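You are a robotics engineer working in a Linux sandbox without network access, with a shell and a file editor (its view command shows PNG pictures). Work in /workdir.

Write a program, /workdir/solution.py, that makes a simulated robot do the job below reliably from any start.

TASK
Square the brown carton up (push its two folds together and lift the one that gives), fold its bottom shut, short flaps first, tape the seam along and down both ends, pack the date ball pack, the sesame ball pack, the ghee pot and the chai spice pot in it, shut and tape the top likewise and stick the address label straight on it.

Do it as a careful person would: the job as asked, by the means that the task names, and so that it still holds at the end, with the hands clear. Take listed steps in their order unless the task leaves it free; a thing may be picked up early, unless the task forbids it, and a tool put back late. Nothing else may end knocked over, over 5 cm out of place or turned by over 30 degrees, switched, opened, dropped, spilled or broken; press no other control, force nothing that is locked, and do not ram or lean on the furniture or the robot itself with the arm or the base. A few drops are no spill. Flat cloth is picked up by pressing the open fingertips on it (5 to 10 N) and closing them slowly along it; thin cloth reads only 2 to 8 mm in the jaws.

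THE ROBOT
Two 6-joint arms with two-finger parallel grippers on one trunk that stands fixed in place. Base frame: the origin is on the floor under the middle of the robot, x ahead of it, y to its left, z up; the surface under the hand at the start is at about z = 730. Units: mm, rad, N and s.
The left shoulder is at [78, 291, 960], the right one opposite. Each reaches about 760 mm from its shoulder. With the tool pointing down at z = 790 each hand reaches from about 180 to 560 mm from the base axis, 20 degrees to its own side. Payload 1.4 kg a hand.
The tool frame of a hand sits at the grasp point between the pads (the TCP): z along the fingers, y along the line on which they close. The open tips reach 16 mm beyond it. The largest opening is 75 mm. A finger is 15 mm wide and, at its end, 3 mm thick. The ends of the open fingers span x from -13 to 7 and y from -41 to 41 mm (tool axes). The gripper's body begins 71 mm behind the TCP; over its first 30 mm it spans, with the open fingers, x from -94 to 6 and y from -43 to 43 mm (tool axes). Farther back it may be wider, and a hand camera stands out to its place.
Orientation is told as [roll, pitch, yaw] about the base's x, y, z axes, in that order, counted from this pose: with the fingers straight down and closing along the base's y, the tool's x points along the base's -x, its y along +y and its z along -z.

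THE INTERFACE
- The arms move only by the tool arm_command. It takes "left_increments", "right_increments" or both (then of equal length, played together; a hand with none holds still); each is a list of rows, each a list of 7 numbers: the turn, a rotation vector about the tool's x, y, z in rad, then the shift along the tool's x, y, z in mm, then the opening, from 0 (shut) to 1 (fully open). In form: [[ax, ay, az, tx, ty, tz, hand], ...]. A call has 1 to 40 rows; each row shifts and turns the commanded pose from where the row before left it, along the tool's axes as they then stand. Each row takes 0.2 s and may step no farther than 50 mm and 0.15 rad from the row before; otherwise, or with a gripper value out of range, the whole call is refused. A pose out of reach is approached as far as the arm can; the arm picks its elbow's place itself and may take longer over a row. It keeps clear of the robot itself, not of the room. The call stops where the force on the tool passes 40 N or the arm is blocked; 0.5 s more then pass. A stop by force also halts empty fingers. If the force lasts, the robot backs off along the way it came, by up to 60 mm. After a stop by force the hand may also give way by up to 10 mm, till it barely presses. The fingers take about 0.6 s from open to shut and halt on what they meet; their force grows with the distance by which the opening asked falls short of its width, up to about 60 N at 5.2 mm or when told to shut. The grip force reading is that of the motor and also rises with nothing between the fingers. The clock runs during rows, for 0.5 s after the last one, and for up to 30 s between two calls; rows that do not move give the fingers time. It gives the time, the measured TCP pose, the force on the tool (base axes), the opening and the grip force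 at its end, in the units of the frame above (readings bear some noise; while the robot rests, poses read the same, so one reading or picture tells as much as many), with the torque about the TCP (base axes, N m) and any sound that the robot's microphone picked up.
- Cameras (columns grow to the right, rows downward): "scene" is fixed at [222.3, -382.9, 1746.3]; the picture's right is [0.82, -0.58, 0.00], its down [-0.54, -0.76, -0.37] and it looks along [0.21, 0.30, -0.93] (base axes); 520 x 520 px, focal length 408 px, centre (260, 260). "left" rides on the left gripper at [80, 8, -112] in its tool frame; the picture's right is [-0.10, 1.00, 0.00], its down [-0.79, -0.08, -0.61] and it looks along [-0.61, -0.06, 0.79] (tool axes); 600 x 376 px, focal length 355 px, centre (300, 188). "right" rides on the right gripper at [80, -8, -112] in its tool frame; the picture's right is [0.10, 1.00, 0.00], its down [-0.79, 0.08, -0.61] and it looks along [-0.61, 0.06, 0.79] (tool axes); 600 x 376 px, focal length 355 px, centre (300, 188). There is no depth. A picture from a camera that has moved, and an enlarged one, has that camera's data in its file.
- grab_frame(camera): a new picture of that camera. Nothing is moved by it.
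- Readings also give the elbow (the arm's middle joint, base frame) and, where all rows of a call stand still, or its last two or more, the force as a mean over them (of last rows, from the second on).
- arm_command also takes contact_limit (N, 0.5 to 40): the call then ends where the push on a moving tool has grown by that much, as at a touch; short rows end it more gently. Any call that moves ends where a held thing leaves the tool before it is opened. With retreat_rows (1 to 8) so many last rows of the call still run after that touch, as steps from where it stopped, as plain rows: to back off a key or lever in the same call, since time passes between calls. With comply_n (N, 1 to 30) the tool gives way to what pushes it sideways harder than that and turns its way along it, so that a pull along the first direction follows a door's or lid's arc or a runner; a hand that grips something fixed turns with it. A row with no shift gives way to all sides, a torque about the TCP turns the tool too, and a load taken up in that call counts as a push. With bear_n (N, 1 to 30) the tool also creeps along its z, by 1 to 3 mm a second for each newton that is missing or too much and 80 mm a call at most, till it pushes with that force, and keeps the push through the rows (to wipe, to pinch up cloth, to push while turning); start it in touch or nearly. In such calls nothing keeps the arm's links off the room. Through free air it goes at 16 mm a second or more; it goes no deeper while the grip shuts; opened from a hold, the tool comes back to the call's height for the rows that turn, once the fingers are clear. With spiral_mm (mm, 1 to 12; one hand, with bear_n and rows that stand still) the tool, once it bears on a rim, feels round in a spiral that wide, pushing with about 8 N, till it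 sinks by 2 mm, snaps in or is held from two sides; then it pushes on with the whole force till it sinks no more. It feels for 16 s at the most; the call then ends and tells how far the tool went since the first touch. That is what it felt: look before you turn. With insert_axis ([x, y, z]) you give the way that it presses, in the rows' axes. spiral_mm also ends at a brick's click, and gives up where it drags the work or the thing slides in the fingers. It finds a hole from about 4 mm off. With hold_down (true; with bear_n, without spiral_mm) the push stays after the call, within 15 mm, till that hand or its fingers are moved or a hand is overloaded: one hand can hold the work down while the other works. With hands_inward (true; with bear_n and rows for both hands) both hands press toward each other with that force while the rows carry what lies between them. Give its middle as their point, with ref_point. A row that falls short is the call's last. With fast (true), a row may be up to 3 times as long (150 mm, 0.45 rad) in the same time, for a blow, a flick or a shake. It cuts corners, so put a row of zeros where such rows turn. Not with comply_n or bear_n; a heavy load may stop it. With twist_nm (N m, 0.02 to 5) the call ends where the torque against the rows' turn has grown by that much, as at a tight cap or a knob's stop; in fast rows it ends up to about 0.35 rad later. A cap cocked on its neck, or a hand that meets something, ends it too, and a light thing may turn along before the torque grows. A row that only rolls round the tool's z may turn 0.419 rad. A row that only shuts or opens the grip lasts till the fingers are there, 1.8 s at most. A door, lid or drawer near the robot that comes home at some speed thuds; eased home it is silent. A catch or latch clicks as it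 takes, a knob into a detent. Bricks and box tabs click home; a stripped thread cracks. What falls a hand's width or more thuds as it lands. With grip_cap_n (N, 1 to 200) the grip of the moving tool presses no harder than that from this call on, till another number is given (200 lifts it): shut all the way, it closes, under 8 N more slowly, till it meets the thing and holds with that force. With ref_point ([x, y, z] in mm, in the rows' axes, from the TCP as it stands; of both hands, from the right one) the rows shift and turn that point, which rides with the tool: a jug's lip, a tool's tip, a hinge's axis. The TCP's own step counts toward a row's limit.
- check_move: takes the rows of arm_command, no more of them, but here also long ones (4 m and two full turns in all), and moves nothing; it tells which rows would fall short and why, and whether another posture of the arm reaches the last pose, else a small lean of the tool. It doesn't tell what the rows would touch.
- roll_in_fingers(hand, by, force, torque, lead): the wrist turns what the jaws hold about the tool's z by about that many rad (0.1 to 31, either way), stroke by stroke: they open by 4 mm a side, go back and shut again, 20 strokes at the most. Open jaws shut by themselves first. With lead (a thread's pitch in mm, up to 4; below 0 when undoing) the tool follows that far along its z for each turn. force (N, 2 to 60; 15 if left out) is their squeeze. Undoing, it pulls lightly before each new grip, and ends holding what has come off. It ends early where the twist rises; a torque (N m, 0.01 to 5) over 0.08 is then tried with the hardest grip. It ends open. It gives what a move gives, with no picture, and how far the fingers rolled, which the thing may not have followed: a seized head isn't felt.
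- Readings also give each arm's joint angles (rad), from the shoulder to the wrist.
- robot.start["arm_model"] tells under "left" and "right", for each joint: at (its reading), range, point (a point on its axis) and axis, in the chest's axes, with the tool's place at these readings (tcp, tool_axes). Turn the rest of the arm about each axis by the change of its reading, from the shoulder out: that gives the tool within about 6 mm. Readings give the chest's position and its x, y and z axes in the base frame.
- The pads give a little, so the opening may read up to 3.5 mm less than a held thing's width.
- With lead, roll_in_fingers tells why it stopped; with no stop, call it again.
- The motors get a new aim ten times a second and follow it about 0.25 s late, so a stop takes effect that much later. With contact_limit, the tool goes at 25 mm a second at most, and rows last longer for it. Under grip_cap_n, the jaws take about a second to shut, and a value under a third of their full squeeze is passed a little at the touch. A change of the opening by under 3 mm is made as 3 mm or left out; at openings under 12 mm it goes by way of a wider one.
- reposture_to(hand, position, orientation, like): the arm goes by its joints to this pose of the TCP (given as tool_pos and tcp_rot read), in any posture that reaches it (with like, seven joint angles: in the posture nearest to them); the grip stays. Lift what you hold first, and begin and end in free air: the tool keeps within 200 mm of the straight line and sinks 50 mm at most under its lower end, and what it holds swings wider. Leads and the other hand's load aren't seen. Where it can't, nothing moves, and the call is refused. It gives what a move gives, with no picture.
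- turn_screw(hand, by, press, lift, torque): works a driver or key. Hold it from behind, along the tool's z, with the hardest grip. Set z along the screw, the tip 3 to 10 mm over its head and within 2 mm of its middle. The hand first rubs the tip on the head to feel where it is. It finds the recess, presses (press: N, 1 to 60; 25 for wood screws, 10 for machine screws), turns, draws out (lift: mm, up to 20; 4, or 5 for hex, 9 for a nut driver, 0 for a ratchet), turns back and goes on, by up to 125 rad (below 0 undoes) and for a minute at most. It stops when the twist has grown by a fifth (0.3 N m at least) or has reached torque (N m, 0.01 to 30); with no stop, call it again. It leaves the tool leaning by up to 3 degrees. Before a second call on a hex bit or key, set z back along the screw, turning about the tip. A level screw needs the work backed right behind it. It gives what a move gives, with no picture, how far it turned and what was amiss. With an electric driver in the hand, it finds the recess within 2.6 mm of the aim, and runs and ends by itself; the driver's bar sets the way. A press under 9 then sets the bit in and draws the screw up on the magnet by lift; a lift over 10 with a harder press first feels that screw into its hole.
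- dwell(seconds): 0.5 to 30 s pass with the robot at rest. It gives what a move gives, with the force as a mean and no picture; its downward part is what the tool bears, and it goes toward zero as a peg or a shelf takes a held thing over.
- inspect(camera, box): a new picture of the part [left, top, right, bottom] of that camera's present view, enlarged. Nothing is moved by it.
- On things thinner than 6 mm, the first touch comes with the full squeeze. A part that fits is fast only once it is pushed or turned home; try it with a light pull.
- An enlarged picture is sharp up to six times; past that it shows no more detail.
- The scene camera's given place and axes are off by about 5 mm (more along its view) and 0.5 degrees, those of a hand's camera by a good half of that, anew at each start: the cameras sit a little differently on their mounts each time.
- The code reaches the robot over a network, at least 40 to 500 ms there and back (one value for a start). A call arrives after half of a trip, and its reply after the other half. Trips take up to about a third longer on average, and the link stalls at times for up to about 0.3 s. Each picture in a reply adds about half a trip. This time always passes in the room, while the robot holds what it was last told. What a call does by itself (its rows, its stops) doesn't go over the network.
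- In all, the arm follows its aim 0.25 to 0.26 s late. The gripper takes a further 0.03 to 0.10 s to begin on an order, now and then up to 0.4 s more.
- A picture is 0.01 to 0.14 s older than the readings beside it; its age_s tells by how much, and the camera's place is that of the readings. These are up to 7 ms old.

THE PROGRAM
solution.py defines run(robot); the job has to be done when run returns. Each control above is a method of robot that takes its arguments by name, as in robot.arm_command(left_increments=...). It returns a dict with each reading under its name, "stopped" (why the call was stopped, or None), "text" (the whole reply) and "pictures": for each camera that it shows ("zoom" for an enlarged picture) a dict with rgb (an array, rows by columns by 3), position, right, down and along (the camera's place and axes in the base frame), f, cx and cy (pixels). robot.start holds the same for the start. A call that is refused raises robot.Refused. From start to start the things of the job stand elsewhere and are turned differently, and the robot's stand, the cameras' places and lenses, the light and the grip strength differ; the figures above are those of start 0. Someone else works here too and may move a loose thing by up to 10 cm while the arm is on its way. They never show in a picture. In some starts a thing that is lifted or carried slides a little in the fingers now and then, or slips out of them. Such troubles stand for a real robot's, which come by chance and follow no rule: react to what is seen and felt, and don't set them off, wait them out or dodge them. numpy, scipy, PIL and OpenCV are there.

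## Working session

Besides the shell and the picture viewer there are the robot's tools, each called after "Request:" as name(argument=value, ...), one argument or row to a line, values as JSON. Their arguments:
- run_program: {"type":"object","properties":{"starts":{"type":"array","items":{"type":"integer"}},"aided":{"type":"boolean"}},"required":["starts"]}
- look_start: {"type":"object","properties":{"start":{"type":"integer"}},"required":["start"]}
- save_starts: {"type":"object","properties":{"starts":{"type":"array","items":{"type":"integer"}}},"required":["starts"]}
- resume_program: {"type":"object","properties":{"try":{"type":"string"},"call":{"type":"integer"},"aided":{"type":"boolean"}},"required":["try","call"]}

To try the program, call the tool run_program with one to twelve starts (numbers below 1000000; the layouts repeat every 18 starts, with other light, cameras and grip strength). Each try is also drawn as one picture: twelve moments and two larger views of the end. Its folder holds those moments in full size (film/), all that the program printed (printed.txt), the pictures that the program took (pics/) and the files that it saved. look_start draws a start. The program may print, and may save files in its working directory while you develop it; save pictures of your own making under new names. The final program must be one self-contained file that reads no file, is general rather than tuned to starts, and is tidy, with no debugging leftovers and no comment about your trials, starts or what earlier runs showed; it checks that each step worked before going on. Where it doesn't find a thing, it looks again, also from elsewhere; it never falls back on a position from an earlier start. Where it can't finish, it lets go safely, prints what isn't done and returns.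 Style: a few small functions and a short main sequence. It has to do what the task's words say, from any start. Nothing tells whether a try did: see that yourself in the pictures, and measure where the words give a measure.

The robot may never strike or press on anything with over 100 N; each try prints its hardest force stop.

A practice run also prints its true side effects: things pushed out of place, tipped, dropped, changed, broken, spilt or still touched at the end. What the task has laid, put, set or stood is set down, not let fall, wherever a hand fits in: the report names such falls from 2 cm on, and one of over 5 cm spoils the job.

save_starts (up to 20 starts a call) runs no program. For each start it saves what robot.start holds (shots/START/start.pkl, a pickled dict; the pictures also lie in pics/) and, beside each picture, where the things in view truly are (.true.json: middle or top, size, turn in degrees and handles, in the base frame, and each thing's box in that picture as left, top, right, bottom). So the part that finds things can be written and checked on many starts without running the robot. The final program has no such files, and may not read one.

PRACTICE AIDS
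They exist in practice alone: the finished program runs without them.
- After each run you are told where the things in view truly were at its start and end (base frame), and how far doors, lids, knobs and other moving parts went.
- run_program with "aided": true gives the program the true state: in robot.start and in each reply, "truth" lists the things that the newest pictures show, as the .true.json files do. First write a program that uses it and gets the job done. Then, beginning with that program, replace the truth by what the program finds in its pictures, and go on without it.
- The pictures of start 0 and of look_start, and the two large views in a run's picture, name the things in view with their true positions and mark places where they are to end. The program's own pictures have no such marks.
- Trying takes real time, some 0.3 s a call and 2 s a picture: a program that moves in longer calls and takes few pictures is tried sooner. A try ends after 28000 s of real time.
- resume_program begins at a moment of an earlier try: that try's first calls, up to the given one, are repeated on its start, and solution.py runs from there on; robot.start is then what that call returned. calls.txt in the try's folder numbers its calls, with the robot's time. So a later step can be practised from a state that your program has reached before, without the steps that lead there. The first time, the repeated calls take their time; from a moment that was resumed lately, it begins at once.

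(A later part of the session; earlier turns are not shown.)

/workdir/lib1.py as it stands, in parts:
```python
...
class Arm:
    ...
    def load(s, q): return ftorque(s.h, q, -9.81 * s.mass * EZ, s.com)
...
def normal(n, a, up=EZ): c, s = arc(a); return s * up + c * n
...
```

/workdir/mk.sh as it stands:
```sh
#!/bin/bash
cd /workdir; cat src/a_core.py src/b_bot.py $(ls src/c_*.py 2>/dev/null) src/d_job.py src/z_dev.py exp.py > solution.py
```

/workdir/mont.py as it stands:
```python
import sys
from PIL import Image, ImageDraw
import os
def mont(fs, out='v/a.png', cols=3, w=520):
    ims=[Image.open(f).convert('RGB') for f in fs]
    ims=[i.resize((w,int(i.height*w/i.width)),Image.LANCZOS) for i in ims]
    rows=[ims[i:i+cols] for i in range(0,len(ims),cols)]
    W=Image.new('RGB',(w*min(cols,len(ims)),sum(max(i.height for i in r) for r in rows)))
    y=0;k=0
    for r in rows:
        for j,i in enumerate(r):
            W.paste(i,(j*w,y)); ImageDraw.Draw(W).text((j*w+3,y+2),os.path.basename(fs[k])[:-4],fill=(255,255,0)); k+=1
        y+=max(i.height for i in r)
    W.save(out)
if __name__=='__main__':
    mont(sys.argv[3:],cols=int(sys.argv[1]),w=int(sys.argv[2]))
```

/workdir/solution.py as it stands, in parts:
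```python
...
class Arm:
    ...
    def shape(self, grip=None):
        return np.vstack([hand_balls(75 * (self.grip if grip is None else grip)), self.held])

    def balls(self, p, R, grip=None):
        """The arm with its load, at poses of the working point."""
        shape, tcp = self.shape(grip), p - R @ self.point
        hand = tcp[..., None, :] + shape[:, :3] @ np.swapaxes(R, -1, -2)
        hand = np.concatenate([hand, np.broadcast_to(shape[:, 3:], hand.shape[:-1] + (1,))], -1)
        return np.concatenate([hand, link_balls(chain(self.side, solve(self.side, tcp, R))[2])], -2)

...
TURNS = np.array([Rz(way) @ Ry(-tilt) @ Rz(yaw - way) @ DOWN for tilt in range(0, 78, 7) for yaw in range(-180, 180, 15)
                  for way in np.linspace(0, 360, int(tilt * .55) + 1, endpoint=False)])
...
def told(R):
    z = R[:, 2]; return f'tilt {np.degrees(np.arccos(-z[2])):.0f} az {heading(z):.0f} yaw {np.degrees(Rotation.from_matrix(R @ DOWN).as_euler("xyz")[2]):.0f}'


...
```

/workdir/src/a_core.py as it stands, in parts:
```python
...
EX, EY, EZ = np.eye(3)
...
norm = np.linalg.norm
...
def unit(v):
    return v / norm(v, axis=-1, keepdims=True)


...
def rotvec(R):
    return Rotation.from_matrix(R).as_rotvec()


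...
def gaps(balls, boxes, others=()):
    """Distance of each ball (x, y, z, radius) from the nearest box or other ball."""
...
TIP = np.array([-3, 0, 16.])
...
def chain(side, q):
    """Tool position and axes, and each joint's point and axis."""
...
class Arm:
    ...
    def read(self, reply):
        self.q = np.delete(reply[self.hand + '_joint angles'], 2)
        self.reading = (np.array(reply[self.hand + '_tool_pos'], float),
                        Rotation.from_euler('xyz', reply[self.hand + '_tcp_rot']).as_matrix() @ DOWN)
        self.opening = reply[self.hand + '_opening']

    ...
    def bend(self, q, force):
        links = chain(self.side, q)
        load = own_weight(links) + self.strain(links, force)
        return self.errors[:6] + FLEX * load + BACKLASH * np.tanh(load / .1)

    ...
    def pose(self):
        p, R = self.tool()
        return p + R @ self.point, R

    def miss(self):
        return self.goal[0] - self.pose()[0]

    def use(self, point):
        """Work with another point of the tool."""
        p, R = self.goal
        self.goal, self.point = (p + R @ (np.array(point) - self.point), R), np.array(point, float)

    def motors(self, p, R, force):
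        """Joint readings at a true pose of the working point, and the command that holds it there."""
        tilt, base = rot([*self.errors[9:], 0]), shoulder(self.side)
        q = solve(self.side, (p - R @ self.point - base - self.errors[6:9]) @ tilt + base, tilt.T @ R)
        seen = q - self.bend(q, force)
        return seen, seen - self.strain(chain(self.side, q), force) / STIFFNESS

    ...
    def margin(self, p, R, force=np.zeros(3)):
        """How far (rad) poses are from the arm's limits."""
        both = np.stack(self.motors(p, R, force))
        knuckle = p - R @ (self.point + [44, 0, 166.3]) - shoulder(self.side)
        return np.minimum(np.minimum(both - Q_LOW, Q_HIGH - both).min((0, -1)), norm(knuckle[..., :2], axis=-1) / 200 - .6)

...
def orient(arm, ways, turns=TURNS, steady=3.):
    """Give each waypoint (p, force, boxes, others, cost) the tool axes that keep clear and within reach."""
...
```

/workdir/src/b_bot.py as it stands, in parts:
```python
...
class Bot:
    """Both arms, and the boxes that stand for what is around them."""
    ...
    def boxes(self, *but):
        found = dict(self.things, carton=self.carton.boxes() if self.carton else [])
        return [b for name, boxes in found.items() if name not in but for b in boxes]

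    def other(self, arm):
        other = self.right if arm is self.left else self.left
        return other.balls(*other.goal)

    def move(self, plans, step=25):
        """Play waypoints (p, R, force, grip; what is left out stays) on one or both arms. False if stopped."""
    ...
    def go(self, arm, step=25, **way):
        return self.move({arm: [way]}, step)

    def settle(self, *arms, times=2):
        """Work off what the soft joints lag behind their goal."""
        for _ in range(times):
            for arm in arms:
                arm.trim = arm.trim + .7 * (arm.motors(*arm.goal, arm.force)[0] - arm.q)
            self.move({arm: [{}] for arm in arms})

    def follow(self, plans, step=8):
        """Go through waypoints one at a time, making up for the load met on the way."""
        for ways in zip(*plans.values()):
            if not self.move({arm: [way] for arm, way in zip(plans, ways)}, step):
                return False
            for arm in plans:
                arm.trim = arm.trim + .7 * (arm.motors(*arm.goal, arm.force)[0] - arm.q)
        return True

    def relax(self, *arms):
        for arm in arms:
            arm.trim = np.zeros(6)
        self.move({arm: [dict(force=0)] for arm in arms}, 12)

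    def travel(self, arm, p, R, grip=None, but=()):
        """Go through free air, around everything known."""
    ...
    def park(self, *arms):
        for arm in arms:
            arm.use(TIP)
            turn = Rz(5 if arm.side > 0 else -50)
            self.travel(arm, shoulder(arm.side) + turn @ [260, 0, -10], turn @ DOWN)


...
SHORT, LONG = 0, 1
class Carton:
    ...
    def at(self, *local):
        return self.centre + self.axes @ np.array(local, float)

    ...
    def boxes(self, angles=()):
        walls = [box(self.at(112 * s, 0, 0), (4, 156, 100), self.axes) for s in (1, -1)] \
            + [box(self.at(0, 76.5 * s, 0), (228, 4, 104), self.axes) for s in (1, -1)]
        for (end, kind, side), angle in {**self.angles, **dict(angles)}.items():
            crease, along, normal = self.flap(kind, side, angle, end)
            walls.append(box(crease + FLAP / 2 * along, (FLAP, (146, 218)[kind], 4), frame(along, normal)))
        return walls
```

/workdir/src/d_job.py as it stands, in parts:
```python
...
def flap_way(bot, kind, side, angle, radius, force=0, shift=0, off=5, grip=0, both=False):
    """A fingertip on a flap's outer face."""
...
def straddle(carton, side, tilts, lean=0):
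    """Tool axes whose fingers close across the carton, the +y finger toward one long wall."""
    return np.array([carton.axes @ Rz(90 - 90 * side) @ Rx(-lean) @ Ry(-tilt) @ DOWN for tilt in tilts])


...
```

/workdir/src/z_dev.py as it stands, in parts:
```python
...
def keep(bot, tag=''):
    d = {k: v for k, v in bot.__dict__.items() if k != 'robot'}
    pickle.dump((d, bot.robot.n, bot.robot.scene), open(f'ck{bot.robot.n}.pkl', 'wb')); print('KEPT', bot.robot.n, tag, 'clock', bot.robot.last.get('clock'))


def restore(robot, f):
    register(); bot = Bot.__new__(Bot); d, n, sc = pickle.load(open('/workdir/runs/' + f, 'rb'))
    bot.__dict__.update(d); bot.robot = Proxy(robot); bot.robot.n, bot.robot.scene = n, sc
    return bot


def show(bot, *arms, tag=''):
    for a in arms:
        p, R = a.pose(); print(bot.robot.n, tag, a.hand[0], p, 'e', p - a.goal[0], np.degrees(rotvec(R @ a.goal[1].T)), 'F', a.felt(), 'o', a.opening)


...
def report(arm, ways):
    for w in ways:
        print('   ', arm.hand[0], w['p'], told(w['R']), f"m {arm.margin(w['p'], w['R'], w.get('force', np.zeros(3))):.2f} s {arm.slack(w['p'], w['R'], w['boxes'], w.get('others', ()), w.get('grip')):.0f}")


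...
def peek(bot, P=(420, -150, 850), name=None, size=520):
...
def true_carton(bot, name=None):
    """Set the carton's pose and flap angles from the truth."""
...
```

```bash
cd /workdir; cat >> src/d_job.py <<'EOF'


def fold_far_flap(bot):
    carton, (left, right) = bot.carton, bot.arms
    across = carton.axes[:, 1]
    bot.relax(left)
    bot.go(left, p=left.goal[0] - 95 * left.goal[1][:, 2] - 6 * across)
    carton.angles[1, SHORT, 1] = 88
    left.use(TIP)
    angles = (0, 0, 8, 18, 30, 45, 60, 75, 88)
    far = [dict(flap_way(bot, LONG, -1, a, 57, min(3 * i, 7), 62, 5 if i else 24), others=bot.other(left))
           for i, a in enumerate(angles)]
    orient(left, far); report(left, far[::4])
    bot.travel(left, far[0]['p'], far[0]['R'], 0)
    bot.settle(left)
    right.trim *= 0
    for way, a in zip(far[1:], angles[1:]):
        bot.follow({left: [way], right: [dict(force=-9 * EZ - (way['force'] @ across) * across)]})
        show(bot, left, right); peek(bot, name=f'n{a}')
    bot.relax(left, right)
    bot.move({arm: [dict(p=arm.goal[0] + 65 * EZ + 30 * side * across)] for arm, side in ((left, -1), (right, 1))}, 10)
    carton.angles.update({(1, LONG, side): 46 for side in (1, -1)})


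def hold_flaps(bot, shift=55):
    """Press both long flaps shut with the left hand's open fingers."""
    carton, left = bot.carton, bot.left
    left.use(TIP)
    ways = [dict(p=carton.at(shift, 0, 54 + h), force=-f * EZ, grip=g / 75, boxes=bot.boxes('carton'))
            for h, f, g in ((70, 0, 75), (40, 1, 75), (25, 6, 66), (12, 12, 54), (0, 18, 46))]
    orient(left, ways, straddle(carton, -1, range(15, 65, 5))); report(left, ways[::4])
    bot.travel(left, ways[0]['p'], ways[0]['R'], 1)
    bot.settle(left, times=1)
    for way in ways[1:] + [{}]:
        bot.follow({left: [way]}); show(bot, left); peek(bot)
    carton.angles.update({(1, LONG, side): 90 for side in (1, -1)})
EOF
cat > exp.py <<'EOF'
def run(robot):
    bot = restore(robot, '040_start8/ck148.pkl'); l, r = bot.arms
    fold_far_flap(bot); true_carton(bot, 'open'); keep(bot)
    bot.park(r); hold_flaps(bot); true_carton(bot, 'held'); keep(bot)
EOF
./mk.sh; python3 dry.py | head -14
```

```text
    l [527.2 -56.6 964.9] tilt 63 az -93 yaw -1 m 0.37 s 22
    l [480.1 -66.6 960. ] tilt 63 az -93 yaw -1 m 0.37 s 4
    l [448.  -73.3 915.2] tilt 63 az -93 yaw -1 m 0.44 s 7
KEPT 163  clock 23
    l [430.4 -84.3 980.2] tilt 30 az -78 yaw -78 m 0.38 s 111
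    l [430.2 -84.3 910.3] tilt 30 az -78 yaw -78 m 0.57 s 124
KEPT 171  clock 43
dry time 2.9 sim 42.800000000000004
```

Request:
resume_program(
  try="040_start8",
  call=148,
  aided=true,
)

```text
start 8: the program ran to its end; ended at 315 s after 39 calls; force stops 0; side effects: post carton front bottom is still touched; picture: runs/041_start8/film.png
truly, at the start (base frame, mm): brown carton middle [397.0, -88.0, 732.0], turned -104.0 degrees; date ball pack middle [422.0, 142.0, 761.0], turned -153.0 degrees; brown carton inside top [354.0, -77.0, 808.0], turned -104.0 degrees; sesame ball pack middle [383.0, 217.0, 761.0], turned -153.0 degrees; ghee pot middle [380.0, 322.0, 763.0], turned -153.0 degrees; chai spice pot middle [300.0, 281.0, 761.0], turned -153.0 degrees; address label middle [612.0, 22.0, 805.0], turned -66.0 degrees; order board middle [376.0, 231.0, 736.0], turned -153.0 degrees; brown carton front bottom flap middle [311.0, -66.0, 732.0], turned to 0.0 degrees (shut 90.0, open 0.0); brown carton left bottom flap middle [323.0, -33.0, 738.0], turned to 0.0 degrees (shut 90.0, open 0.0); brown carton left wall middle [405.0, -54.0, 738.0], turned to 2.0 degrees (shut 90.0, open 0.0); brown carton back bottom flap middle [273.0, -211.0, 741.0], turned to 0.0 degrees (shut 90.0, open 0.0); brown carton back wall middle [360.0, -233.0, 741.0], turned to 178.0 degrees (shut 90.0, open 0.0); brown carton left top flap middle [488.0, -75.0, 738.0], turned to 0.0 degrees (shut 90.0, open 0.0); brown carton front top flap middle [483.0, -110.0, 732.0], turned to 0.0 degrees (shut 90.0, open 0.0); brown carton back top flap middle [446.0, -255.0, 741.0], turned to 0.0 degrees (shut 90.0, open 0.0)
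truly, at the end (base frame, mm): brown carton middle [330.0, -154.0, 856.0], turned -78.0 degrees; date ball pack middle [422.0, 142.0, 761.0], turned -153.0 degrees; sesame ball pack middle [383.0, 217.0, 761.0], turned -153.0 degrees; ghee pot middle [380.0, 322.0, 763.0], turned -153.0 degrees; address label middle [612.0, 22.0, 805.0], turned -66.0 degrees; brown carton left bottom flap middle [388.0, -69.0, 903.0], turned to 90.0 degrees (shut 90.0, open 0.0); brown carton front bottom flap middle [367.0, -146.0, 907.0], turned to 90.3 degrees (shut 90.0, open 0.0); brown carton left wall middle [382.0, -31.0, 856.0], turned to 87.4 degrees (shut 90.0, open 0.0); brown carton back bottom flap middle [481.0, -127.0, 945.0], turned to 1.0 degrees (shut 90.0, open 0.0); brown carton back wall middle [481.0, -127.0, 856.0], turned to 92.6 degrees (shut 90.0, open 0.0); brown carton right bottom flap middle [423.0, -212.0, 902.0], turned to 91.5 degrees (shut 90.0, open 0.0); brown carton left top flap middle [382.0, -32.0, 771.0], turned to 1.1 degrees (shut 90.0, open 0.0); brown carton front top flap middle [335.0, -153.0, 767.0], turned to 6.7 degrees (shut 90.0, open 0.0); brown carton back top flap middle [481.0, -127.0, 768.0], turned to 0.6 degrees (shut 90.0, open 0.0); brown carton right wall middle [430.0, -250.0, 856.0], turned to 87.4 degrees (shut 90.0, open 0.0); brown carton right top flap middle [430.0, -250.0, 771.0], turned to -0.0 degrees (shut 90.0, open 0.0)
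truly, parts that move: brown carton front bottom flap turns from 90 (shut) to 0 (open) degrees: 0 at the start, -1.4 to 90.3 on the way, 90.3 at the end; brown carton left bottom flap turns from 90 (shut) to 0 (open) degrees: 0 at the start, 0 to 147 on the way, 90 at the end; brown carton left wall turns from 90 (shut) to 0 (open) degrees: 2 at the start, 2 to 87.8 on the way, 87.4 at the end; brown carton back bottom flap turns from 90 (shut) to 0 (open) degrees: 0 at the start, -4.8 to 13.9 on the way, 1 at the end; brown carton back wall turns from 90 (shut) to 0 (open) degrees: 178 at the start, 92.2 to 178 on the way, 92.6 at the end; brown carton left top flap turns from 90 (shut) to 0 (open) degrees: 0 at the start, 0 to 1.2 on the way, 1.1 at the end; brown carton front top flap turns from 90 (shut) to 0 (open) degrees: 0 at the start, -0.6 to 18.2 on the way, 6.7 at the end; brown carton back top flap turns from 90 (shut) to 0 (open) degrees: 0 at the start, -1.6 to 2.7 on the way, 0.6 at the end
 -0. ] F [ 4.3  0.8 -3.1] o 65.9
  T 161 n30 C[358, -154, 856] y-77 t90 bB14 bT1 bW92 fB90 fT6 lB90 lT1 lW88 rB92 rW88
162  l [486.7 -62.5 943.6] e [19.   6.7 -8.4] [ 2.2 -3.1  3.1] F [-8.1 -2.3 -3.5] o 0.0
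162  r [400.2 -85.7 908. ] e [-9.3 -4.2 -6.3] [-1.   2.5  0. ] F [ 4.9  0.9 -3.3] o 65.9
  T 163 n45 C[352, -156, 856] y-77 t90 bB14 bT1 bW93 fB90 fT9 lB90 lT1 lW87 rB92 rW87
164  l [483.  -64.3 941. ] e [25.1  7.   0. ] [ 1.2 -4.2  3.4] F [-9.2 -3.2 -5. ] o 0.0
164  r [398.3 -85.9 908. ] e [-11.2  -4.4  -6.3] [-1.1  2.5  0.1] F [ 5.2  0.9 -3.8] o 65.9
  T 165 n60 C[350, -157, 855] y-77 t90 bB14 bT-0 bW93 fB90 fT10 lB90 lT1 lW87 rB92 rW87
166  l [475.1 -63.1 920.3] e [24.1  9.6 -7.5] [ 2.5 -3.9  4.2] F [-10.7  -3.4  -4.1] o 0.0
166  r [389.2 -89.3 906.4] e [-20.3  -7.8  -7.9] [-1.8  4.3  0.3] F [ 7.6  1.2 -6. ] o 65.9
  T 167 n75 C[340, -159, 853] y-77 t89 bB6 bT-2 bW93 fB90 fT17 lB90 lT1 lW87 rB92 rW87
168  l [472.2 -64.6 913. ] e [24.1  8.7 -2.2] [ 1.9 -3.6  4. ] F [-11.9  -4.1  -3.8] o 0.0
168  r [388.3 -89.1 907.1] e [-21.2  -7.6  -7.2] [-1.8  4.6  0.4] F [10.   1.4 -7.9] o 65.9
  T 169 n88 C[337, -161, 853] y-76 t89 bB3 bT-2 bW93 fB90 fT18 lB90 lT1 lW87 rB92 rW87
  T 172 open C[326, -156, 856] y-77 t90 bB1 bT-0 bW93 fB53 fT6 lB89 lT1 lW87 rB92 rW87
   carton moved [-40.   -3.6  -0. ] [ 0.1 -0.1  0.4] res 7.7
KEPT 172  clock 287.9
    l [389.8 -88.1 980.3] tilt 25 az -78 yaw -78 m 0.34 s 120
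    l [389.7 -88.  910.3] tilt 25 az -78 yaw -78 m 0.55 s 130
177  l [387.2 -84.5 943. ] e [-2.5  3.6 -7.3] [1.  0.9 0.1] F [ 0.3  0.  -0.1] o 74.9
  T 178  C[326, -156, 856] y-77 t90 bB1 bT-0 bW93 fB53 fT6 lB89 lT1 lW87 rB92 rW87
179  l [386.7 -83.7 924.5] e [ -3.1   4.3 -10.8] [1.4 1.  0.2] F [ 0.3  0.4 -3. ] o 65.9
  T 180  C[328, -155, 856] y-77 t90 bB1 bT0 bW93 fB73 fT7 lB89 lT1 lW87 rB92 rW87
181  l [385.1 -85.5 912.6] e [-4.6  2.4 -9.7] [1.1 1.3 0.3] F [ 0.8  0.7 -7.5] o 53.8
  T 182  C[330, -154, 856] y-78 t90 bB1 bT0 bW93 fB90 fT7 lB90 lT1 lW87 rB92 rW87
183  l [383.7 -86.4 912.2] e [-6.1  1.6  1.9] [0.1 1.5 0.2] F [  2.5  -0.3 -15.3] o 46.0
  T 184  C[330, -154, 856] y-78 t90 bB1 bT1 bW93 fB90 fT7 lB90 lT1 lW87 rB92 rW87
185  l [383.8 -86.2 911.2] e [-5.9  1.8  0.9] [0.2 1.5 0.1] F [  3.4  -0.7 -15.9] o 46.0
  T 186  C[330, -154, 856] y-78 t90 bB1 bT1 bW93 fB90 fT7 lB90 lT1 lW87 rB92 rW87
  T 187 held C[330, -154, 856] y-78 t90 bB1 bT1 bW93 fB90 fT7 lB90 lT1 lW87 rB92 rW87
   carton moved [ 4.2  1.1 -0.2] [-0.  -0.1 -0.9] res 6.7
KEPT 187  clock 314.4
```

```bash
cd /workdir; head -20 runs/041_start8/printed.txt | cut -c1-150; python3 mont.py 3 520 runs/041_start8/{n8,n30,n60}.png
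```

```text
    l [527.2 -56.6 964.9] tilt 63 az -93 yaw -1 m 0.37 s 22
    l [480.1 -66.6 960. ] tilt 63 az -93 yaw -1 m 0.37 s 4
    l [448.  -73.3 915.2] tilt 63 az -93 yaw -1 m 0.44 s 7
154  l [506.7 -62.3 962.1] e [-1.9 -1.7 -2.9] [-0.5  1.6 -0.8] F [-1.8 -0.7 -0.6] o 0.0
154  r [407.8 -80.4 908. ] e [-1.7  1.1 -6.3] [0.  1.1 0.2] F [ 2.3  0.3 -6.4] o 65.9
  T 155 n0 C[363, -153, 856] y-77 t90 bB4 bT1 bW92 fB90 fT2 lB90 lT1 lW88 rB92 rW88
156  l [497.5 -61.6 966. ] e [-3.3  0.6  0.8] [-0.5  1.  -0.4] F [-4.5 -1.5 -2.3] o 0.0
156  r [408.6 -82.1 908.5] e [-0.9 -0.6 -5.8] [-0.4  0.8 -0. ] F [ 4.5  0.8 -4.9] o 65.9
  T 157 n8 C[362, -153, 856] y-77 t90 bB11 bT1 bW92 fB90 fT3 lB90 lT1 lW88 rB92 rW88
158  l [495.3 -62.5 957.2] e [ 4.2  1.8 -6.7] [ 0.9 -0.2  0.7] F [-5.7 -1.7 -2.6] o 0.0
158  r [408.1 -82.1 908.4] e [-1.4 -0.7 -5.9] [-0.5  0.7 -0.1] F [ 4.6  0.9 -3.7] o 65.9
  T 159 n18 C[361, -153, 856] y-77 t90 bB13 bT1 bW92 fB90 fT3 lB90 lT1 lW88 rB92 rW88
160  l [492.5 -60.8 951.7] e [12.4  5.8 -8.3] [ 1.4 -1.7  1.9] F [-6.7 -2.4 -3.4] o 0.0
160  r [405.2 -82.9 908.7] e [-4.3 -1.4 -5.6] [-0.5  1.2 -0. ] F [ 4.3  0.8 -3.1] o 65.9
  T 161 n30 C[358, -154, 856] y-77 t90 bB14 bT1 bW92 fB90 fT6 lB90 lT1 lW88 rB92 rW88
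162  l [486.7 -62.5 943.6] e [19.   6.7 -8.4] [ 2.2 -3.1  3.1] F [-8.1 -2.3 -3.5] o 0.0
162  r [400.2 -85.7 908. ] e [-9.3 -4.2 -6.3] [-1.   2.5  0. ] F [ 4.9  0.9 -3.3] o 65.9
  T 163 n45 C[352, -156, 856] y-77 t90 bB14 bT1 bW93 fB90 fT9 lB90 lT1 lW87 rB92 rW87
164  l [483.  -64.3 941. ] e [25.1  7.   0. ] [ 1.2 -4.2  3.4] F [-9.2 -3.2 -5. ] o 0.0
164  r [398.3 -85.9 908. ] e [-11.2  -4.4  -6.3] [-1.1  2.5  0.1] F [ 5.2  0.9 -3.8] o 65.9
```

View /workdir/v/a.png

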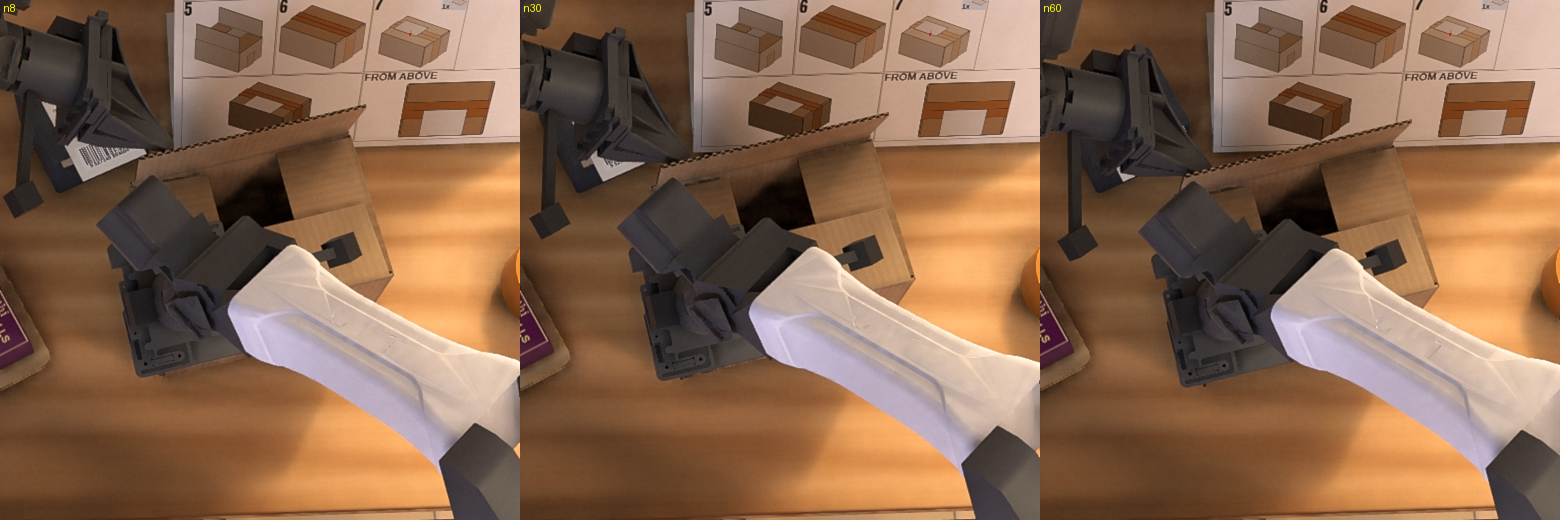

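```bash
cd /workdir; python3 - <<'EOF'
s=open('src/b_bot.py').read()
a=s.index('    def settle('); b=s.index('    def relax(')
s=s[:a]+'''    def settle(self, *arms, times=2):
        """Work off what the soft joints lag behind their goal."""
        for _ in range(times):
            for arm in arms:
                arm.correct()
            self.move({arm: [{}] for arm in arms})

    def follow(self, plans, within=3.5, step=8):
        """Go through waypoints one at a time, making up for the load. False where one cannot be reached."""
        for ways in zip(*plans.values()):
            for _ in range(4):
                if not self.move({arm: [way] for arm, way in zip(plans, ways)}, step):
                    return False
                lag = max([arm.correct(way.get('bear', np.zeros(3))) for arm, way in zip(plans, ways)])
                if lag < within:
                    break
            if lag > 3 * within:
                return False
        return True

'''+s[b:]
open('src/b_bot.py','w').write(s)
s=open('src/a_core.py').read()
s=s.replace('''    def miss(self):
        return self.goal[0] - self.pose()[0]
''','''    def correct(self, bear=np.zeros(3)):
        """Trim the command by what the point misses of its goal, except the way it bears on something."""
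        miss = self.goal[0] - self.pose()[0]
        rest = (miss @ bear) * bear
        self.trim = self.trim + .7 * (self.motors(self.goal[0] - rest, self.goal[1], self.force)[0] - self.q)
        return norm(miss - rest)
''')
open('src/a_core.py','w').write(s)
s=open('src/d_job.py').read()
s=s.replace("flap_way(bot, LONG, -1, a, 57, min(3 * i, 7), 62, 5 if i else 24)","flap_way(bot, LONG, -1, a, 60, min(2.6 * i, 7.5), 62, 5 if i else 24)")
s=s.replace("right: [dict(force=-9 * EZ - (way['force'] @ across) * across)]})","right: [dict(force=-9 * EZ - (way['force'] @ across) * across, bear=EZ)]})")
s=s.replace("    right.trim *= 0\n","    right.trim *= 0\n    right.goal = right.goal[0] - 4 * EZ, right.goal[1]\n")
s=s.replace("""    for way in ways[1:] + [{}]:
        bot.follow({left: [way]}); show(bot, left); peek(bot)""","""    for way in ways[1:]:
        bot.follow({left: [dict(way, bear=EZ)]}); show(bot, left); peek(bot)""")
open('src/d_job.py','w').write(s)
EOF
./mk.sh; python3 dry.py | tail -1
```

```text
dry time 2.8 sim 45.800000000000004
```

Request:
resume_program(
  try="040_start8",
  call=148,
  aided=true,
)

```text
start 8: the program ran to its end; ended at 319 s after 43 calls; force stops 0; side effects: post carton front bottom is still touched; picture: runs/042_start8/film.png
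truly, at the start (base frame, mm): brown carton middle [397.0, -88.0, 732.0], turned -104.0 degrees; date ball pack middle [422.0, 142.0, 761.0], turned -153.0 degrees; brown carton inside top [354.0, -77.0, 808.0], turned -104.0 degrees; sesame ball pack middle [383.0, 217.0, 761.0], turned -153.0 degrees; ghee pot middle [380.0, 322.0, 763.0], turned -153.0 degrees; chai spice pot middle [300.0, 281.0, 761.0], turned -153.0 degrees; address label middle [612.0, 22.0, 805.0], turned -66.0 degrees; order board middle [376.0, 231.0, 736.0], turned -153.0 degrees; brown carton front bottom flap middle [311.0, -66.0, 732.0], turned to 0.0 degrees (shut 90.0, open 0.0); brown carton left bottom flap middle [323.0, -33.0, 738.0], turned to 0.0 degrees (shut 90.0, open 0.0); brown carton left wall middle [405.0, -54.0, 738.0], turned to 2.0 degrees (shut 90.0, open 0.0); brown carton back bottom flap middle [273.0, -211.0, 741.0], turned to 0.0 degrees (shut 90.0, open 0.0); brown carton back wall middle [360.0, -233.0, 741.0], turned to 178.0 degrees (shut 90.0, open 0.0); brown carton left top flap middle [488.0, -75.0, 738.0], turned to 0.0 degrees (shut 90.0, open 0.0); brown carton front top flap middle [483.0, -110.0, 732.0], turned to 0.0 degrees (shut 90.0, open 0.0); brown carton back top flap middle [446.0, -255.0, 741.0], turned to 0.0 degrees (shut 90.0, open 0.0)
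truly, at the end (base frame, mm): brown carton middle [364.0, -153.0, 856.0], turned -77.0 degrees; date ball pack middle [422.0, 142.0, 761.0], turned -153.0 degrees; sesame ball pack middle [383.0, 217.0, 761.0], turned -153.0 degrees; address label middle [612.0, 22.0, 805.0], turned -66.0 degrees; brown carton left bottom flap middle [421.0, -68.0, 903.0], turned to 90.0 degrees (shut 90.0, open 0.0); brown carton front bottom flap middle [401.0, -145.0, 907.0], turned to 90.3 degrees (shut 90.0, open 0.0); brown carton left wall middle [414.0, -30.0, 856.0], turned to 87.4 degrees (shut 90.0, open 0.0); brown carton back bottom flap middle [506.0, -127.0, 944.0], turned to 14.4 degrees (shut 90.0, open 0.0); brown carton back wall middle [515.0, -125.0, 856.0], turned to 92.6 degrees (shut 90.0, open 0.0); brown carton right bottom flap middle [458.0, -210.0, 902.0], turned to 91.8 degrees (shut 90.0, open 0.0); brown carton left top flap middle [414.0, -31.0, 771.0], turned to 1.1 degrees (shut 90.0, open 0.0); brown carton front top flap middle [364.0, -153.0, 768.0], turned to 0.0 degrees (shut 90.0, open 0.0); brown carton back top flap middle [514.0, -125.0, 768.0], turned to 1.7 degrees (shut 90.0, open 0.0); brown carton right wall middle [465.0, -248.0, 856.0], turned to 87.4 degrees (shut 90.0, open 0.0); brown carton right top flap middle [465.0, -248.0, 772.0], turned to -0.0 degrees (shut 90.0, open 0.0); red tape gun middle [395.0, -492.0, 759.0], turned 0.0 degrees
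truly, parts that move: brown carton front bottom flap turns from 90 (shut) to 0 (open) degrees: 0 at the start, 0 to 90.3 on the way, 90.3 at the end; brown carton left bottom flap turns from 90 (shut) to 0 (open) degrees: 0 at the start, 0 to 111.6 on the way, 90 at the end; brown carton left wall turns from 90 (shut) to 0 (open) degrees: 2 at the start, 2 to 87.6 on the way, 87.4 at the end; brown carton back bottom flap turns from 90 (shut) to 0 (open) degrees: 0 at the start, -4.8 to 31.6 on the way, 14.4 at the end; brown carton back wall turns from 90 (shut) to 0 (open) degrees: 178 at the start, 92.4 to 178 on the way, 92.6 at the end; brown carton left top flap turns from 90 (shut) to 0 (open) degrees: 0 at the start, 0 to 1.1 on the way, 1.1 at the end; brown carton front top flap turns from 90 (shut) to 0 (open) degrees: 0 at the start, -0.4 to 3.8 on the way, 0 at the end; brown carton back top flap turns from 90 (shut) to 0 (open) degrees: 0 at the start, 0 to 4 on the way, 1.7 at the end
. 0. 0.] F [-0.   0.2  0. ] o 0.0
163  r [411.  -80.6 905.9] e [0. 0. 0.] [0. 0. 0.] F [ 0.   0.1 -0.1] o 65.9
  T 164 n45 C[365, -152, 856] y-77 t90 bB27 bT4 bW92 fB90 fT0 lB90 lW88 rB92 rT-0 rW88
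  !! 165 left hand out of reach, approached as far as the arm can: row 1 (row 1: the arm would meet the other arm; short by 6.0 mm and 0.017 rad)
165  l [475.9 -66.9 961. ] e [0. 0. 0.] [0. 0. 0.] F [ 0.  0. -0.] o 0.0
165  r [410.8 -80.3 905.8] e [0. 0. 0.] [0. 0. 0.] F [ 0.1  0.  -0.2] o 65.9
  T 166 n60 C[365, -152, 856] y-77 t90 bB27 bT4 bW92 fB90 fT0 lB90 lW88 rB92 rT-0 rW88
  !! 167 left hand out of reach, approached as far as the arm can: row 1 (row 1: the arm would meet the other arm; short by 7.0 mm and 0.017 rad)
167  l [475.3 -67.2 960.2] e [0. 0. 0.] [0. 0. 0.] F [ 0.  -0.2 -0.1] o 0.0
167  r [410.9 -80.3 905.5] e [0. 0. 0.] [0. 0. 0.] F [ 0.1  0.  -0. ] o 65.9
  T 168 n75 C[366, -152, 856] y-77 t90 bB29 bT4 bW92 fB90 fT-0 lB90 lW88 rB92 rT-0 rW88
  !! 169 left hand out of reach, approached as far as the arm can: row 1 (row 1: the arm would meet the other arm; short by 5.0 mm and 0.0 rad)
169  l [474.  -67.6 959.1] e [0. 0. 0.] [0. 0. 0.] F [-0. -0.  0.] o 0.0
169  r [410.8 -80.2 904.7] e [0. 0. 0.] [0. 0. 0.] F [0.  0.1 0.1] o 65.9
  T 170 n88 C[366, -152, 856] y-77 t90 bB31 bT4 bW92 fB90 fT-0 lB90 lW88 rB92 rT-0 rW88
  T 173 open C[357, -160, 856] y-75 t90 bB14 bT1 bW92 fB54 fT2 lB89 lW88 rB92 rT-0 rW88
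   carton moved [-9.1 -4.9 -0. ] [-0.2 -0.3  2.1] res 6.8
KEPT 173  clock 288.0
    l [418.8 -89.4 980. ] tilt 30 az -76 yaw -76 m 0.46 s 122
    l [418.9 -89.5 910. ] tilt 30 az -76 yaw -76 m 0.62 s 129
180  l [416.  -89.9 941.7] e [-2.8 -0.4 -8.3] [ 0.2  0.3 -0.2] F [ 4.  -0.1  2.3] o 74.9
  T 181  C[358, -159, 856] y-75 t90 bB14 bT1 bW92 fB53 fT1 lB89 lT1 lW88 rB92 rW88
182  l [418.8 -88.4 924.4] e [ -0.1   1.1 -10.7] [-0.4 -0.5  0.1] F [ 3.4  0.9 -2.1] o 65.9
  T 183  C[361, -156, 856] y-76 t90 bB14 bT1 bW92 fB75 fT1 lB89 lT1 lW88 rB92 rW88
184  l [417.4 -88.7 914. ] e [-1.4  0.7 -8. ] [-0.9 -0.3  0.3] F [ 4.   0.9 -8.9] o 53.8
  T 185  C[362, -154, 856] y-77 t90 bB14 bT1 bW93 fB90 fT1 lB90 lT1 lW87 rB92 rW87
189  l [413.7 -89.1 910.4] e [-5.2  0.4  0.3] [ 0.2  1.  -0. ] F [  7.4   0.5 -18.3] o 46.0
  T 190  C[364, -153, 856] y-77 t90 bB14 bT2 bW93 fB90 fT0 lB90 lT1 lW87 rB92 rW87
  T 191 held C[364, -153, 856] y-77 t90 bB14 bT2 bW93 fB90 fT0 lB90 lT1 lW87 rB92 rW87
   carton moved [ 7.   3.9 -0. ] [ 0.2  0.2 -1.9] res 8.0
KEPT 191  clock 318.9
```

```bash
cd /workdir; head -16 runs/042_start8/printed.txt | cut -c1-170; cat > /tmp/h.py <<'EOF'
import pickle,numpy as np,os
src=open('/workdir/solution.py').read(); exec(compile(src,'s','exec'))
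class F: start=pickle.load(open('/workdir/shots/8/start.pkl','rb')); Refused=KeyError
EOF
cat > /tmp/t.py <<'EOF'
exec(open('/tmp/h.py').read())
bot=restore(F,'040_start8/ck148.pkl'); l,r=bot.arms
l.point=TIP
R=[R for R in TURNS if told(R)=='tilt 63 az -93 yaw -1'][0]
A=l.balls(np.array([475.9,-66.9,961]),R,0); B=r.balls(np.array([410.8,-80.3,905.8]),r.goal[1])
D=norm(A[:,None,:3]-B[:,:3],axis=-1)-A[:,None,3]-B[:,3]
sl=np.vstack([l.shape(0),np.zeros((8,4))]); sr=np.vstack([r.shape(),np.zeros((8,4))])
for k in np.argsort(D.ravel())[:12]:
    i,j=divmod(k,D.shape[1]); print(round(D[i,j]),i,sl[i],j,sr[j])
EOF
python3 /tmp/t.py
```

```text
    l [527.2 -56.6 967.9] tilt 42 az -90 yaw 52 m 0.38 s 20
    l [478.6 -66.9 962.6] tilt 42 az -90 yaw 52 m 0.44 s 6
    l [445.1 -73.9 915.3] tilt 42 az -90 yaw 52 m 0.38 s 3
155  l [505.4 -59.8 968.3] e [-3.3  0.7  0.3] [ 0.3  0.8 -0.5] F [-0.5 -1.5 -0.3] o 0.0
155  r [408.3 -79.9 907.6] e [-1.2  1.6 -2.7] [0.1 0.6 0.1] F [ 3.8  0.4 -8. ] o 65.9
  T 156 n0 C[364, -152, 856] y-77 t90 bB3 bT3 bW92 fB90 fT1 lB90 lW88 rB92 rT-0 rW88
157  l [498.8 -62.7 968.2] e [-1.6 -0.5  0. ] [-0.3  0.3  0. ] F [-3.5 -1.1 -1.4] o 0.0
157  r [410.2 -81.4 907.1] e [ 0.7  0.1 -3.2] [-0.  -0.3 -0.2] F [ 5.9  1.  -7.7] o 65.9
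  T 158 n8 C[365, -152, 856] y-77 t90 bB10 bT3 bW92 fB90 fT0 lB90 lW88 rB92 rT-0 rW88
159  l [487.6 -65.2 965. ] e [-2.6 -0.7 -1.7] [ 0.   0.7 -0.1] F [-5.  -1.3 -2.8] o 0.0
159  r [411.  -81.4 907. ] e [ 1.5  0.1 -3.4] [-0.1 -0.4 -0.1] F [ 7.5  1.4 -7.3] o 65.9
  T 160 n18 C[365, -152, 856] y-77 t90 bB20 bT4 bW92 fB90 fT0 lB90 lW88 rB92 rT-0 rW88
  !! 161 left hand out of reach, approached as far as the arm can: row 2 (row 2: the arm would meet the other arm; short by 8.0 mm and 0.017 rad)
161  l [479.2 -66.5 962.8] e [0. 0. 0.] [0. 0. 0.] F [-0.1  0.1 -0.1] o 0.0
161  r [410.8 -80.3 906.5] e [0. 0. 0.] [0. 0. 0.] F [ 0.2 -0.  -0.3] o 65.9
  T 162 n30 C[365, -152, 856] y-77 t90 bB25 bT4 bW92 fB90 fT0 lB90 lW88 rB92 rT-0 rW88
48 66 [  88.    0. -120.   22.] 51 [-83. -44. -60.  11.]
50 66 [  88.    0. -120.   22.] 52 [-80. -29. -85.  17.]
64 0 [ 3.  2. 14.  2.] 31 [-16.3 -40.  -30.    7. ]
64 0 [ 3.  2. 14.  2.] 30 [ -2. -40. -30.   7.]
64 3 [ 3. -2. 14.  2.] 30 [ -2. -40. -30.   7.]
64 3 [ 3. -2. 14.  2.] 31 [-16.3 -40.  -30.    7. ]
64 3 [ 3. -2. 14.  2.] 38 [ -4. -42. -46.   9.]
64 66 [  88.    0. -120.   22.] 50 [-63.8 -44.  -60.   11. ]
65 0 [ 3.  2. 14.  2.] 38 [ -4. -42. -46.   9.]
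66 0 [ 3.  2. 14.  2.] 23 [-11.3 -38.  -16.    5. ]
66 6 [2. 3. 6. 3.] 31 [-16.3 -40.  -30.    7. ]
66 3 [ 3. -2. 14.  2.] 39 [-23.7 -42.  -46.    9. ]
```

```bash
cd /workdir; sed -i 's/tilt 63 az -93 yaw -1/tilt 42 az -90 yaw 52/' /tmp/t.py; python3 /tmp/t.py; grep -rh "would meet the other" runs/*/printed.txt | cut -c1-60 | wc -l
```

```text
61 63 [ -8.  29. -85.  17.] 51 [-83. -44. -60.  11.]
64 0 [ 3.  2. 14.  2.] 30 [ -2. -40. -30.   7.]
64 0 [ 3.  2. 14.  2.] 38 [ -4. -42. -46.   9.]
65 6 [2. 3. 6. 3.] 38 [ -4. -42. -46.   9.]
65 0 [ 3.  2. 14.  2.] 31 [-16.3 -40.  -30.    7. ]
66 63 [ -8.  29. -85.  17.] 50 [-63.8 -44.  -60.   11. ]
66 6 [2. 3. 6. 3.] 31 [-16.3 -40.  -30.    7. ]
66 6 [2. 3. 6. 3.] 39 [-23.7 -42.  -46.    9. ]
66 12 [ 1.  4. -4.  4.] 39 [-23.7 -42.  -46.    9. ]
66 6 [2. 3. 6. 3.] 30 [ -2. -40. -30.   7.]
66 12 [ 1.  4. -4.  4.] 48 [-25.2 -44.  -60.   11. ]
66 6 [2. 3. 6. 3.] 47 [ -6. -44. -60.  11.]
5
```

```bash
cd /workdir; cat > /tmp/t.py <<'EOF'
exec(open('/tmp/h.py').read())
bot=restore(F,'040_start8/ck148.pkl'); l,r=bot.arms
l.point=TIP; l.trim*=0; r.trim*=0
def cmdballs(a,p,R,f,g):
    q=a.motors(p,R,np.array(f))[1]; q=q+a.bend(q,np.array(f)); pp,RR=chain(a.side,q)[:2]; pp=pp+a.errors[6:9]; print(pp+RR@a.point-p)
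    return a.balls(pp+RR@a.point,RR,g)
for name,pl,fl,pr,fr in (('tilt 42 az -90 yaw 52',[484,-66,964],[-5.5,-1.3,-3],[411,-81.4,907],[7.5,1.4,-7.3]),('tilt 63 az -93 yaw -1',[472.2,-64.6,913],[-11.9,-4.1,-3.8],[388.3,-89,907],[10,1.4,-7.9]),('tilt 63 az -93 yaw -1',[483,-64.3,941],[-9.2,-3.2,-5],[398.3,-85.9,908],[5.2,.9,-3.8])):
    R=[R for R in TURNS if told(R)==name][0]
    A=cmdballs(l,np.array(pl,float),R,fl,0); B=cmdballs(r,np.array(pr,float),r.goal[1],fr,None)
    D=norm(A[:,None,:3]-B[:,:3],axis=-1)-A[:,None,3]-B[:,3]
    sl=np.vstack([l.shape(0),np.zeros((8,4))]); sr=np.vstack([r.shape(),np.zeros((8,4))])
    for k in np.argsort(D.ravel())[:5]:
        i,j=divmod(k,D.shape[1]); print(round(D[i,j]),i,sl[i],j,sr[j])
    print('bodies',D[54:,54:].min())
EOF
python3 /tmp/t.py; grep -h "out of reach" runs/0[0-3]*/printed.txt | cut -c1-260 | head -5; sed -n '160,164p' runs/042_start8/calls.txt | cut -c1-300
```

```text
[-34.7  -4.1 -21.2]
[ 16.6   4.4 -10.6]
23 0 [ 3.  2. 14.  2.] 30 [ -2. -40. -30.   7.]
23 0 [ 3.  2. 14.  2.] 31 [-16.3 -40.  -30.    7. ]
24 6 [2. 3. 6. 3.] 31 [-16.3 -40.  -30.    7. ]
25 0 [ 3.  2. 14.  2.] 38 [ -4. -42. -46.   9.]
25 1 [-3.  2. 14.  2.] 31 [-16.3 -40.  -30.    7. ]
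bodies 51.97174654733976
[-68.6 -16.2 -17.7]
[26.9  6.1 -2.5]
3 10 [-7. -3.  6.  3.] 5 [ -9. -35.  14.   2.]
4 15 [ 1. -4. -4.  4.] 11 [-16. -36.   6.   3.]
6 11 [-16.  -3.   6.   3.] 5 [ -9. -35.  14.   2.]
6 16 [-11.5  -4.   -4.    4. ] 5 [ -9. -35.  14.   2.]
6 10 [-7. -3.  6.  3.] 4 [ -3. -35.  14.   2.]
bodies 63.200764655981274
[-52.1 -12.5 -27.6]
[14.9  4.8 -3.3]
11 0 [ 3.  2. 14.  2.] 10 [ -7. -36.   6.   3.]
11 3 [ 3. -2. 14.  2.] 10 [ -7. -36.   6.   3.]
11 0 [ 3.  2. 14.  2.] 5 [ -9. -35.  14.   2.]
12 0 [ 3.  2. 14.  2.] 4 [ -3. -35.  14.   2.]
13 0 [ 3.  2. 14.  2.] 11 [-16. -36.   6.   3.]
bodies 60.5925248298212
  !! 22 right hand out of reach, approached as far as the arm can: row 3 (row 3: the arm would meet the robot's body; short by 11.0 mm and 0.0 rad)
  !! 23 right hand out of reach, approached as far as the arm can: row 1 (row 1: the arm would meet the robot's body; short by 9.0 mm and 0.017 rad)
  !! 24 right hand out of reach, approached as far as the arm can: row 1 (row 1: the arm would meet the robot's body; short by 9.0 mm and 0.017 rad)
  !! 25 right hand out of reach, approached as far as the arm can: row 1 (row 1: the arm would meet the robot's body; short by 4.0 mm and 0.017 rad)
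  !! 26 right hand out of reach, approached as far as the arm can: row 1 (row 1: the arm would meet the robot's body; short by 4.0 mm and 0.017 rad)
160 278.0 s inspect
161 279.3 s arm_command
162 279.5 s inspect
163 280.6 s arm_command
164 280.7 s inspect
```

```bash
cd /workdir; cat > exp.py <<'EOF'
def rows_for(start, poses):
    rows = []; p0, R0 = start
    for p, R in poses:
        rows.append([*map(float, rotvec(R0.T @ R)), *map(float, R0.T @ (p - p0)), 0.]); p0, R0 = p, R
    return rows

def run(robot):
    bot = Bot(robot); l, r = bot.arms; rng = np.random.default_rng(1); log = []
    for a in bot.arms: a.point = np.zeros(3)
    bot.park(l, r)
    for a in bot.arms: a.use(np.zeros(3))
    while len(log) < 260:
        c = np.array([400, -40, 900.]) + rng.uniform(-50, 50, 3)
        Rl, Rr = TURNS[rng.integers(len(TURNS), size=(2, 400))]
        d = unit(EY + rng.normal(0, .45, 3)); off = rng.normal(0, 35, 3)
        ok = np.min([l.margin(c + off + k * d, Rl) for k in (-30, 80, 200)], 0) > .2
        okr = r.margin(c, Rr) > .2
        if not ok.any() or not okr.any(): continue
        Rl, Rr = Rl[ok.argmax()], Rr[okr.argmax()]
        ks = np.arange(200, -30, -6.)[:39]
        B = r.balls(c, Rr); g = np.array([gaps(l.balls(c + off + k * d, Rl)[42:], (), B[42:]).min() for k in ks])
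        if g[0] < 110 or g[-1] > 25: continue
        P = [(c + off + k * d, Rl) for k in ks]
        try: t = robot.check_move(left_increments=rows_for(l.command, P), right_increments=rows_for(r.command, [(c, Rr)] * len(P)))['text']
        except robot.Refused as e: t = 'REFUSED ' + str(e)
        log.append((P, (c, Rr), t))
        if len(log) < 4: print(t[:420])
    pickle.dump(log, open('guard.pkl', 'wb'))
EOF
./mk.sh
```

```text
(no output)
```

Request:
run_program(
  starts=[8],
  aided=true,
)

```text
start 8: the program ran to its end; ended at 68 s after 262 calls; force stops 0; side effects: none; picture: runs/043_start8/film.png
truly, at the start (base frame, mm): brown carton middle [397.0, -88.0, 732.0], turned -104.0 degrees; date ball pack middle [422.0, 142.0, 761.0], turned -153.0 degrees; brown carton inside top [354.0, -77.0, 808.0], turned -104.0 degrees; sesame ball pack middle [383.0, 217.0, 761.0], turned -153.0 degrees; ghee pot middle [380.0, 322.0, 763.0], turned -153.0 degrees; chai spice pot middle [300.0, 281.0, 761.0], turned -153.0 degrees; address label middle [612.0, 22.0, 805.0], turned -66.0 degrees; order board middle [376.0, 231.0, 736.0], turned -153.0 degrees; brown carton front bottom flap middle [311.0, -66.0, 732.0], turned to 0.0 degrees (shut 90.0, open 0.0); brown carton left bottom flap middle [323.0, -33.0, 738.0], turned to 0.0 degrees (shut 90.0, open 0.0); brown carton left wall middle [405.0, -54.0, 738.0], turned to 2.0 degrees (shut 90.0, open 0.0); brown carton back bottom flap middle [273.0, -211.0, 741.0], turned to 0.0 degrees (shut 90.0, open 0.0); brown carton back wall middle [360.0, -233.0, 741.0], turned to 178.0 degrees (shut 90.0, open 0.0); brown carton left top flap middle [488.0, -75.0, 738.0], turned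 to 0.0 degrees (shut 90.0, open 0.0); brown carton front top flap middle [483.0, -110.0, 732.0], turned to 0.0 degrees (shut 90.0, open 0.0); brown carton back top flap middle [446.0, -255.0, 741.0], turned to 0.0 degrees (shut 90.0, open 0.0)
truly, at the end (base frame, mm): brown carton middle [397.0, -88.0, 732.0], turned -104.0 degrees; date ball pack middle [422.0, 142.0, 761.0], turned -153.0 degrees; brown carton inside top [354.0, -77.0, 808.0], turned -104.0 degrees; sesame ball pack middle [383.0, 217.0, 761.0], turned -153.0 degrees; ghee pot middle [380.0, 322.0, 763.0], turned -153.0 degrees; chai spice pot middle [300.0, 281.0, 761.0], turned -153.0 degrees; address label middle [612.0, 22.0, 805.0], turned -66.0 degrees; order board middle [376.0, 231.0, 736.0], turned -153.0 degrees; red tape gun middle [395.0, -492.0, 759.0], turned 0.0 degrees; brown carton right wall middle [351.0, -267.0, 734.0], turned to 2.0 degrees (shut 90.0, open 0.0); brown carton back bottom flap middle [273.0, -211.0, 741.0], turned to 0.0 degrees (shut 90.0, open 0.0); brown carton back wall middle [360.0, -233.0, 741.0], turned to 178.0 degrees (shut 90.0, open 0.0); brown carton right top flap middle [433.0, -288.0, 734.0], turned to -0.0 degrees (shut 90.0, open 0.0); brown carton back top flap middle [446.0, -255.0, 741.0], turned to 0.0 degrees (shut 90.0, open 0.0); brown carton left bottom flap middle [323.0, -33.0, 738.0], turned to 0.0 degrees (shut 90.0, open 0.0); brown carton left wall middle [405.0, -54.0, 738.0], turned to 2.0 degrees (shut 90.0, open 0.0)
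truly, parts that move: brown carton front bottom flap turns from 90 (shut) to 0 (open) degrees: 0 at the start, 0 to 0 on the way, 0 at the end; brown carton left bottom flap turns from 90 (shut) to 0 (open) degrees: 0 at the start, 0 to 0 on the way, 0 at the end; brown carton left wall turns from 90 (shut) to 0 (open) degrees: 2 at the start, 2 to 2 on the way, 2 at the end; brown carton back bottom flap turns from 90 (shut) to 0 (open) degrees: 0 at the start, 0 to 0 on the way, 0 at the end; brown carton back wall turns from 90 (shut) to 0 (open) degrees: 178 at the start, 178 to 178 on the way, 178 at the end; brown carton left top flap turns from 90 (shut) to 0 (open) degrees: 0 at the start, 0 to 0 on the way, 0 at the end; brown carton front top flap turns from 90 (shut) to 0 (open) degrees: 0 at the start, 0 to 0 on the way, 0 at the end; brown carton back top flap turns from 90 (shut) to 0 (open) degrees: 0 at the start, 0 to 0 on the way, 0 at the end
every row is in reach
every row is in reach
left hand would fall short: row 25, 26, 27, 28, 29, 30, 31, 32, 33, 34, 35, 36, 37, 38, 39 (row 25: the arm would meet the other arm; short by 8.0 mm and 0.0 rad; another posture of the arm reaches the last pose)
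```

```bash
cd /workdir; cat > /tmp/t.py <<'EOF'
exec(open('/tmp/h.py').read())
import re,collections
log=pickle.load(open('runs/043_start8/guard.pkl','rb'))
print(collections.Counter(re.sub(r'[\d.]+(, )?','',t)[:110] for _,_,t in log).most_common(8))
bot=Bot(F); l,r=bot.arms; l.point=r.point=np.zeros(3); l.grip=r.grip=0
data=[]
for P,(c,Rr),t in log:
    m=re.match(r'left hand would fall short: row (\d+).*?\(row \d+: the arm would meet the other',t)
    if t.startswith('every'): k=len(P)
    elif m and 'right hand' not in t: k=int(m.group(1))-1
    else: continue
    if k<2: continue
    data.append((P,c,Rr,k))
pickle.dump(data,open('/tmp/gd.pkl','wb'))
G=[]
for P,c,Rr,k in data:
    B=r.balls(c,Rr)
    if k<len(P):
        A=l.balls(*P[k]); D=norm(A[:,None,:3]-B[:,:3],axis=-1)-A[:,None,3]-B[:,3]; G.append((D.min(),D[:,:].min(1).argmin(),D.min(0).argmin(),D[36:,36:].min()))
G=np.array(G); print(len(data),len(G),np.percentile(G[:,0],[0,10,25,50,75,90,100]),np.percentile(G[:,3],[0,10,25,50,75,90,100])); print(len(l.shape()))
EOF
python3 /tmp/t.py
```

```text
[('every row is in reach', 152), ('left hand would fall short: row  (row : the arm would meet the other arm; short by  mm and  rad; another postu', 79), ('right hand would fall short: row  (row : joint  at its end ( is at the shoulder); short by  mm and  rad; anoth', 20), ("left hand would fall short: row  (row : the arm can't take that pose from this posture; short by  mm and  rad;", 4), ("left hand would fall short: row  (row : the arm would meet the robot's body; short by  mm and  rad; another po", 4), ('left hand would fall short: row  (row : the arm would meet the other arm; short by  mm and  rad; no clear post', 1)]
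232 80 [-33.7 -22.7 -18.9 -13.6  -1.   17.3  54. ] [-33.7 -22.7 -18.9 -10.6   7.5  32.6  69.3]
71
```

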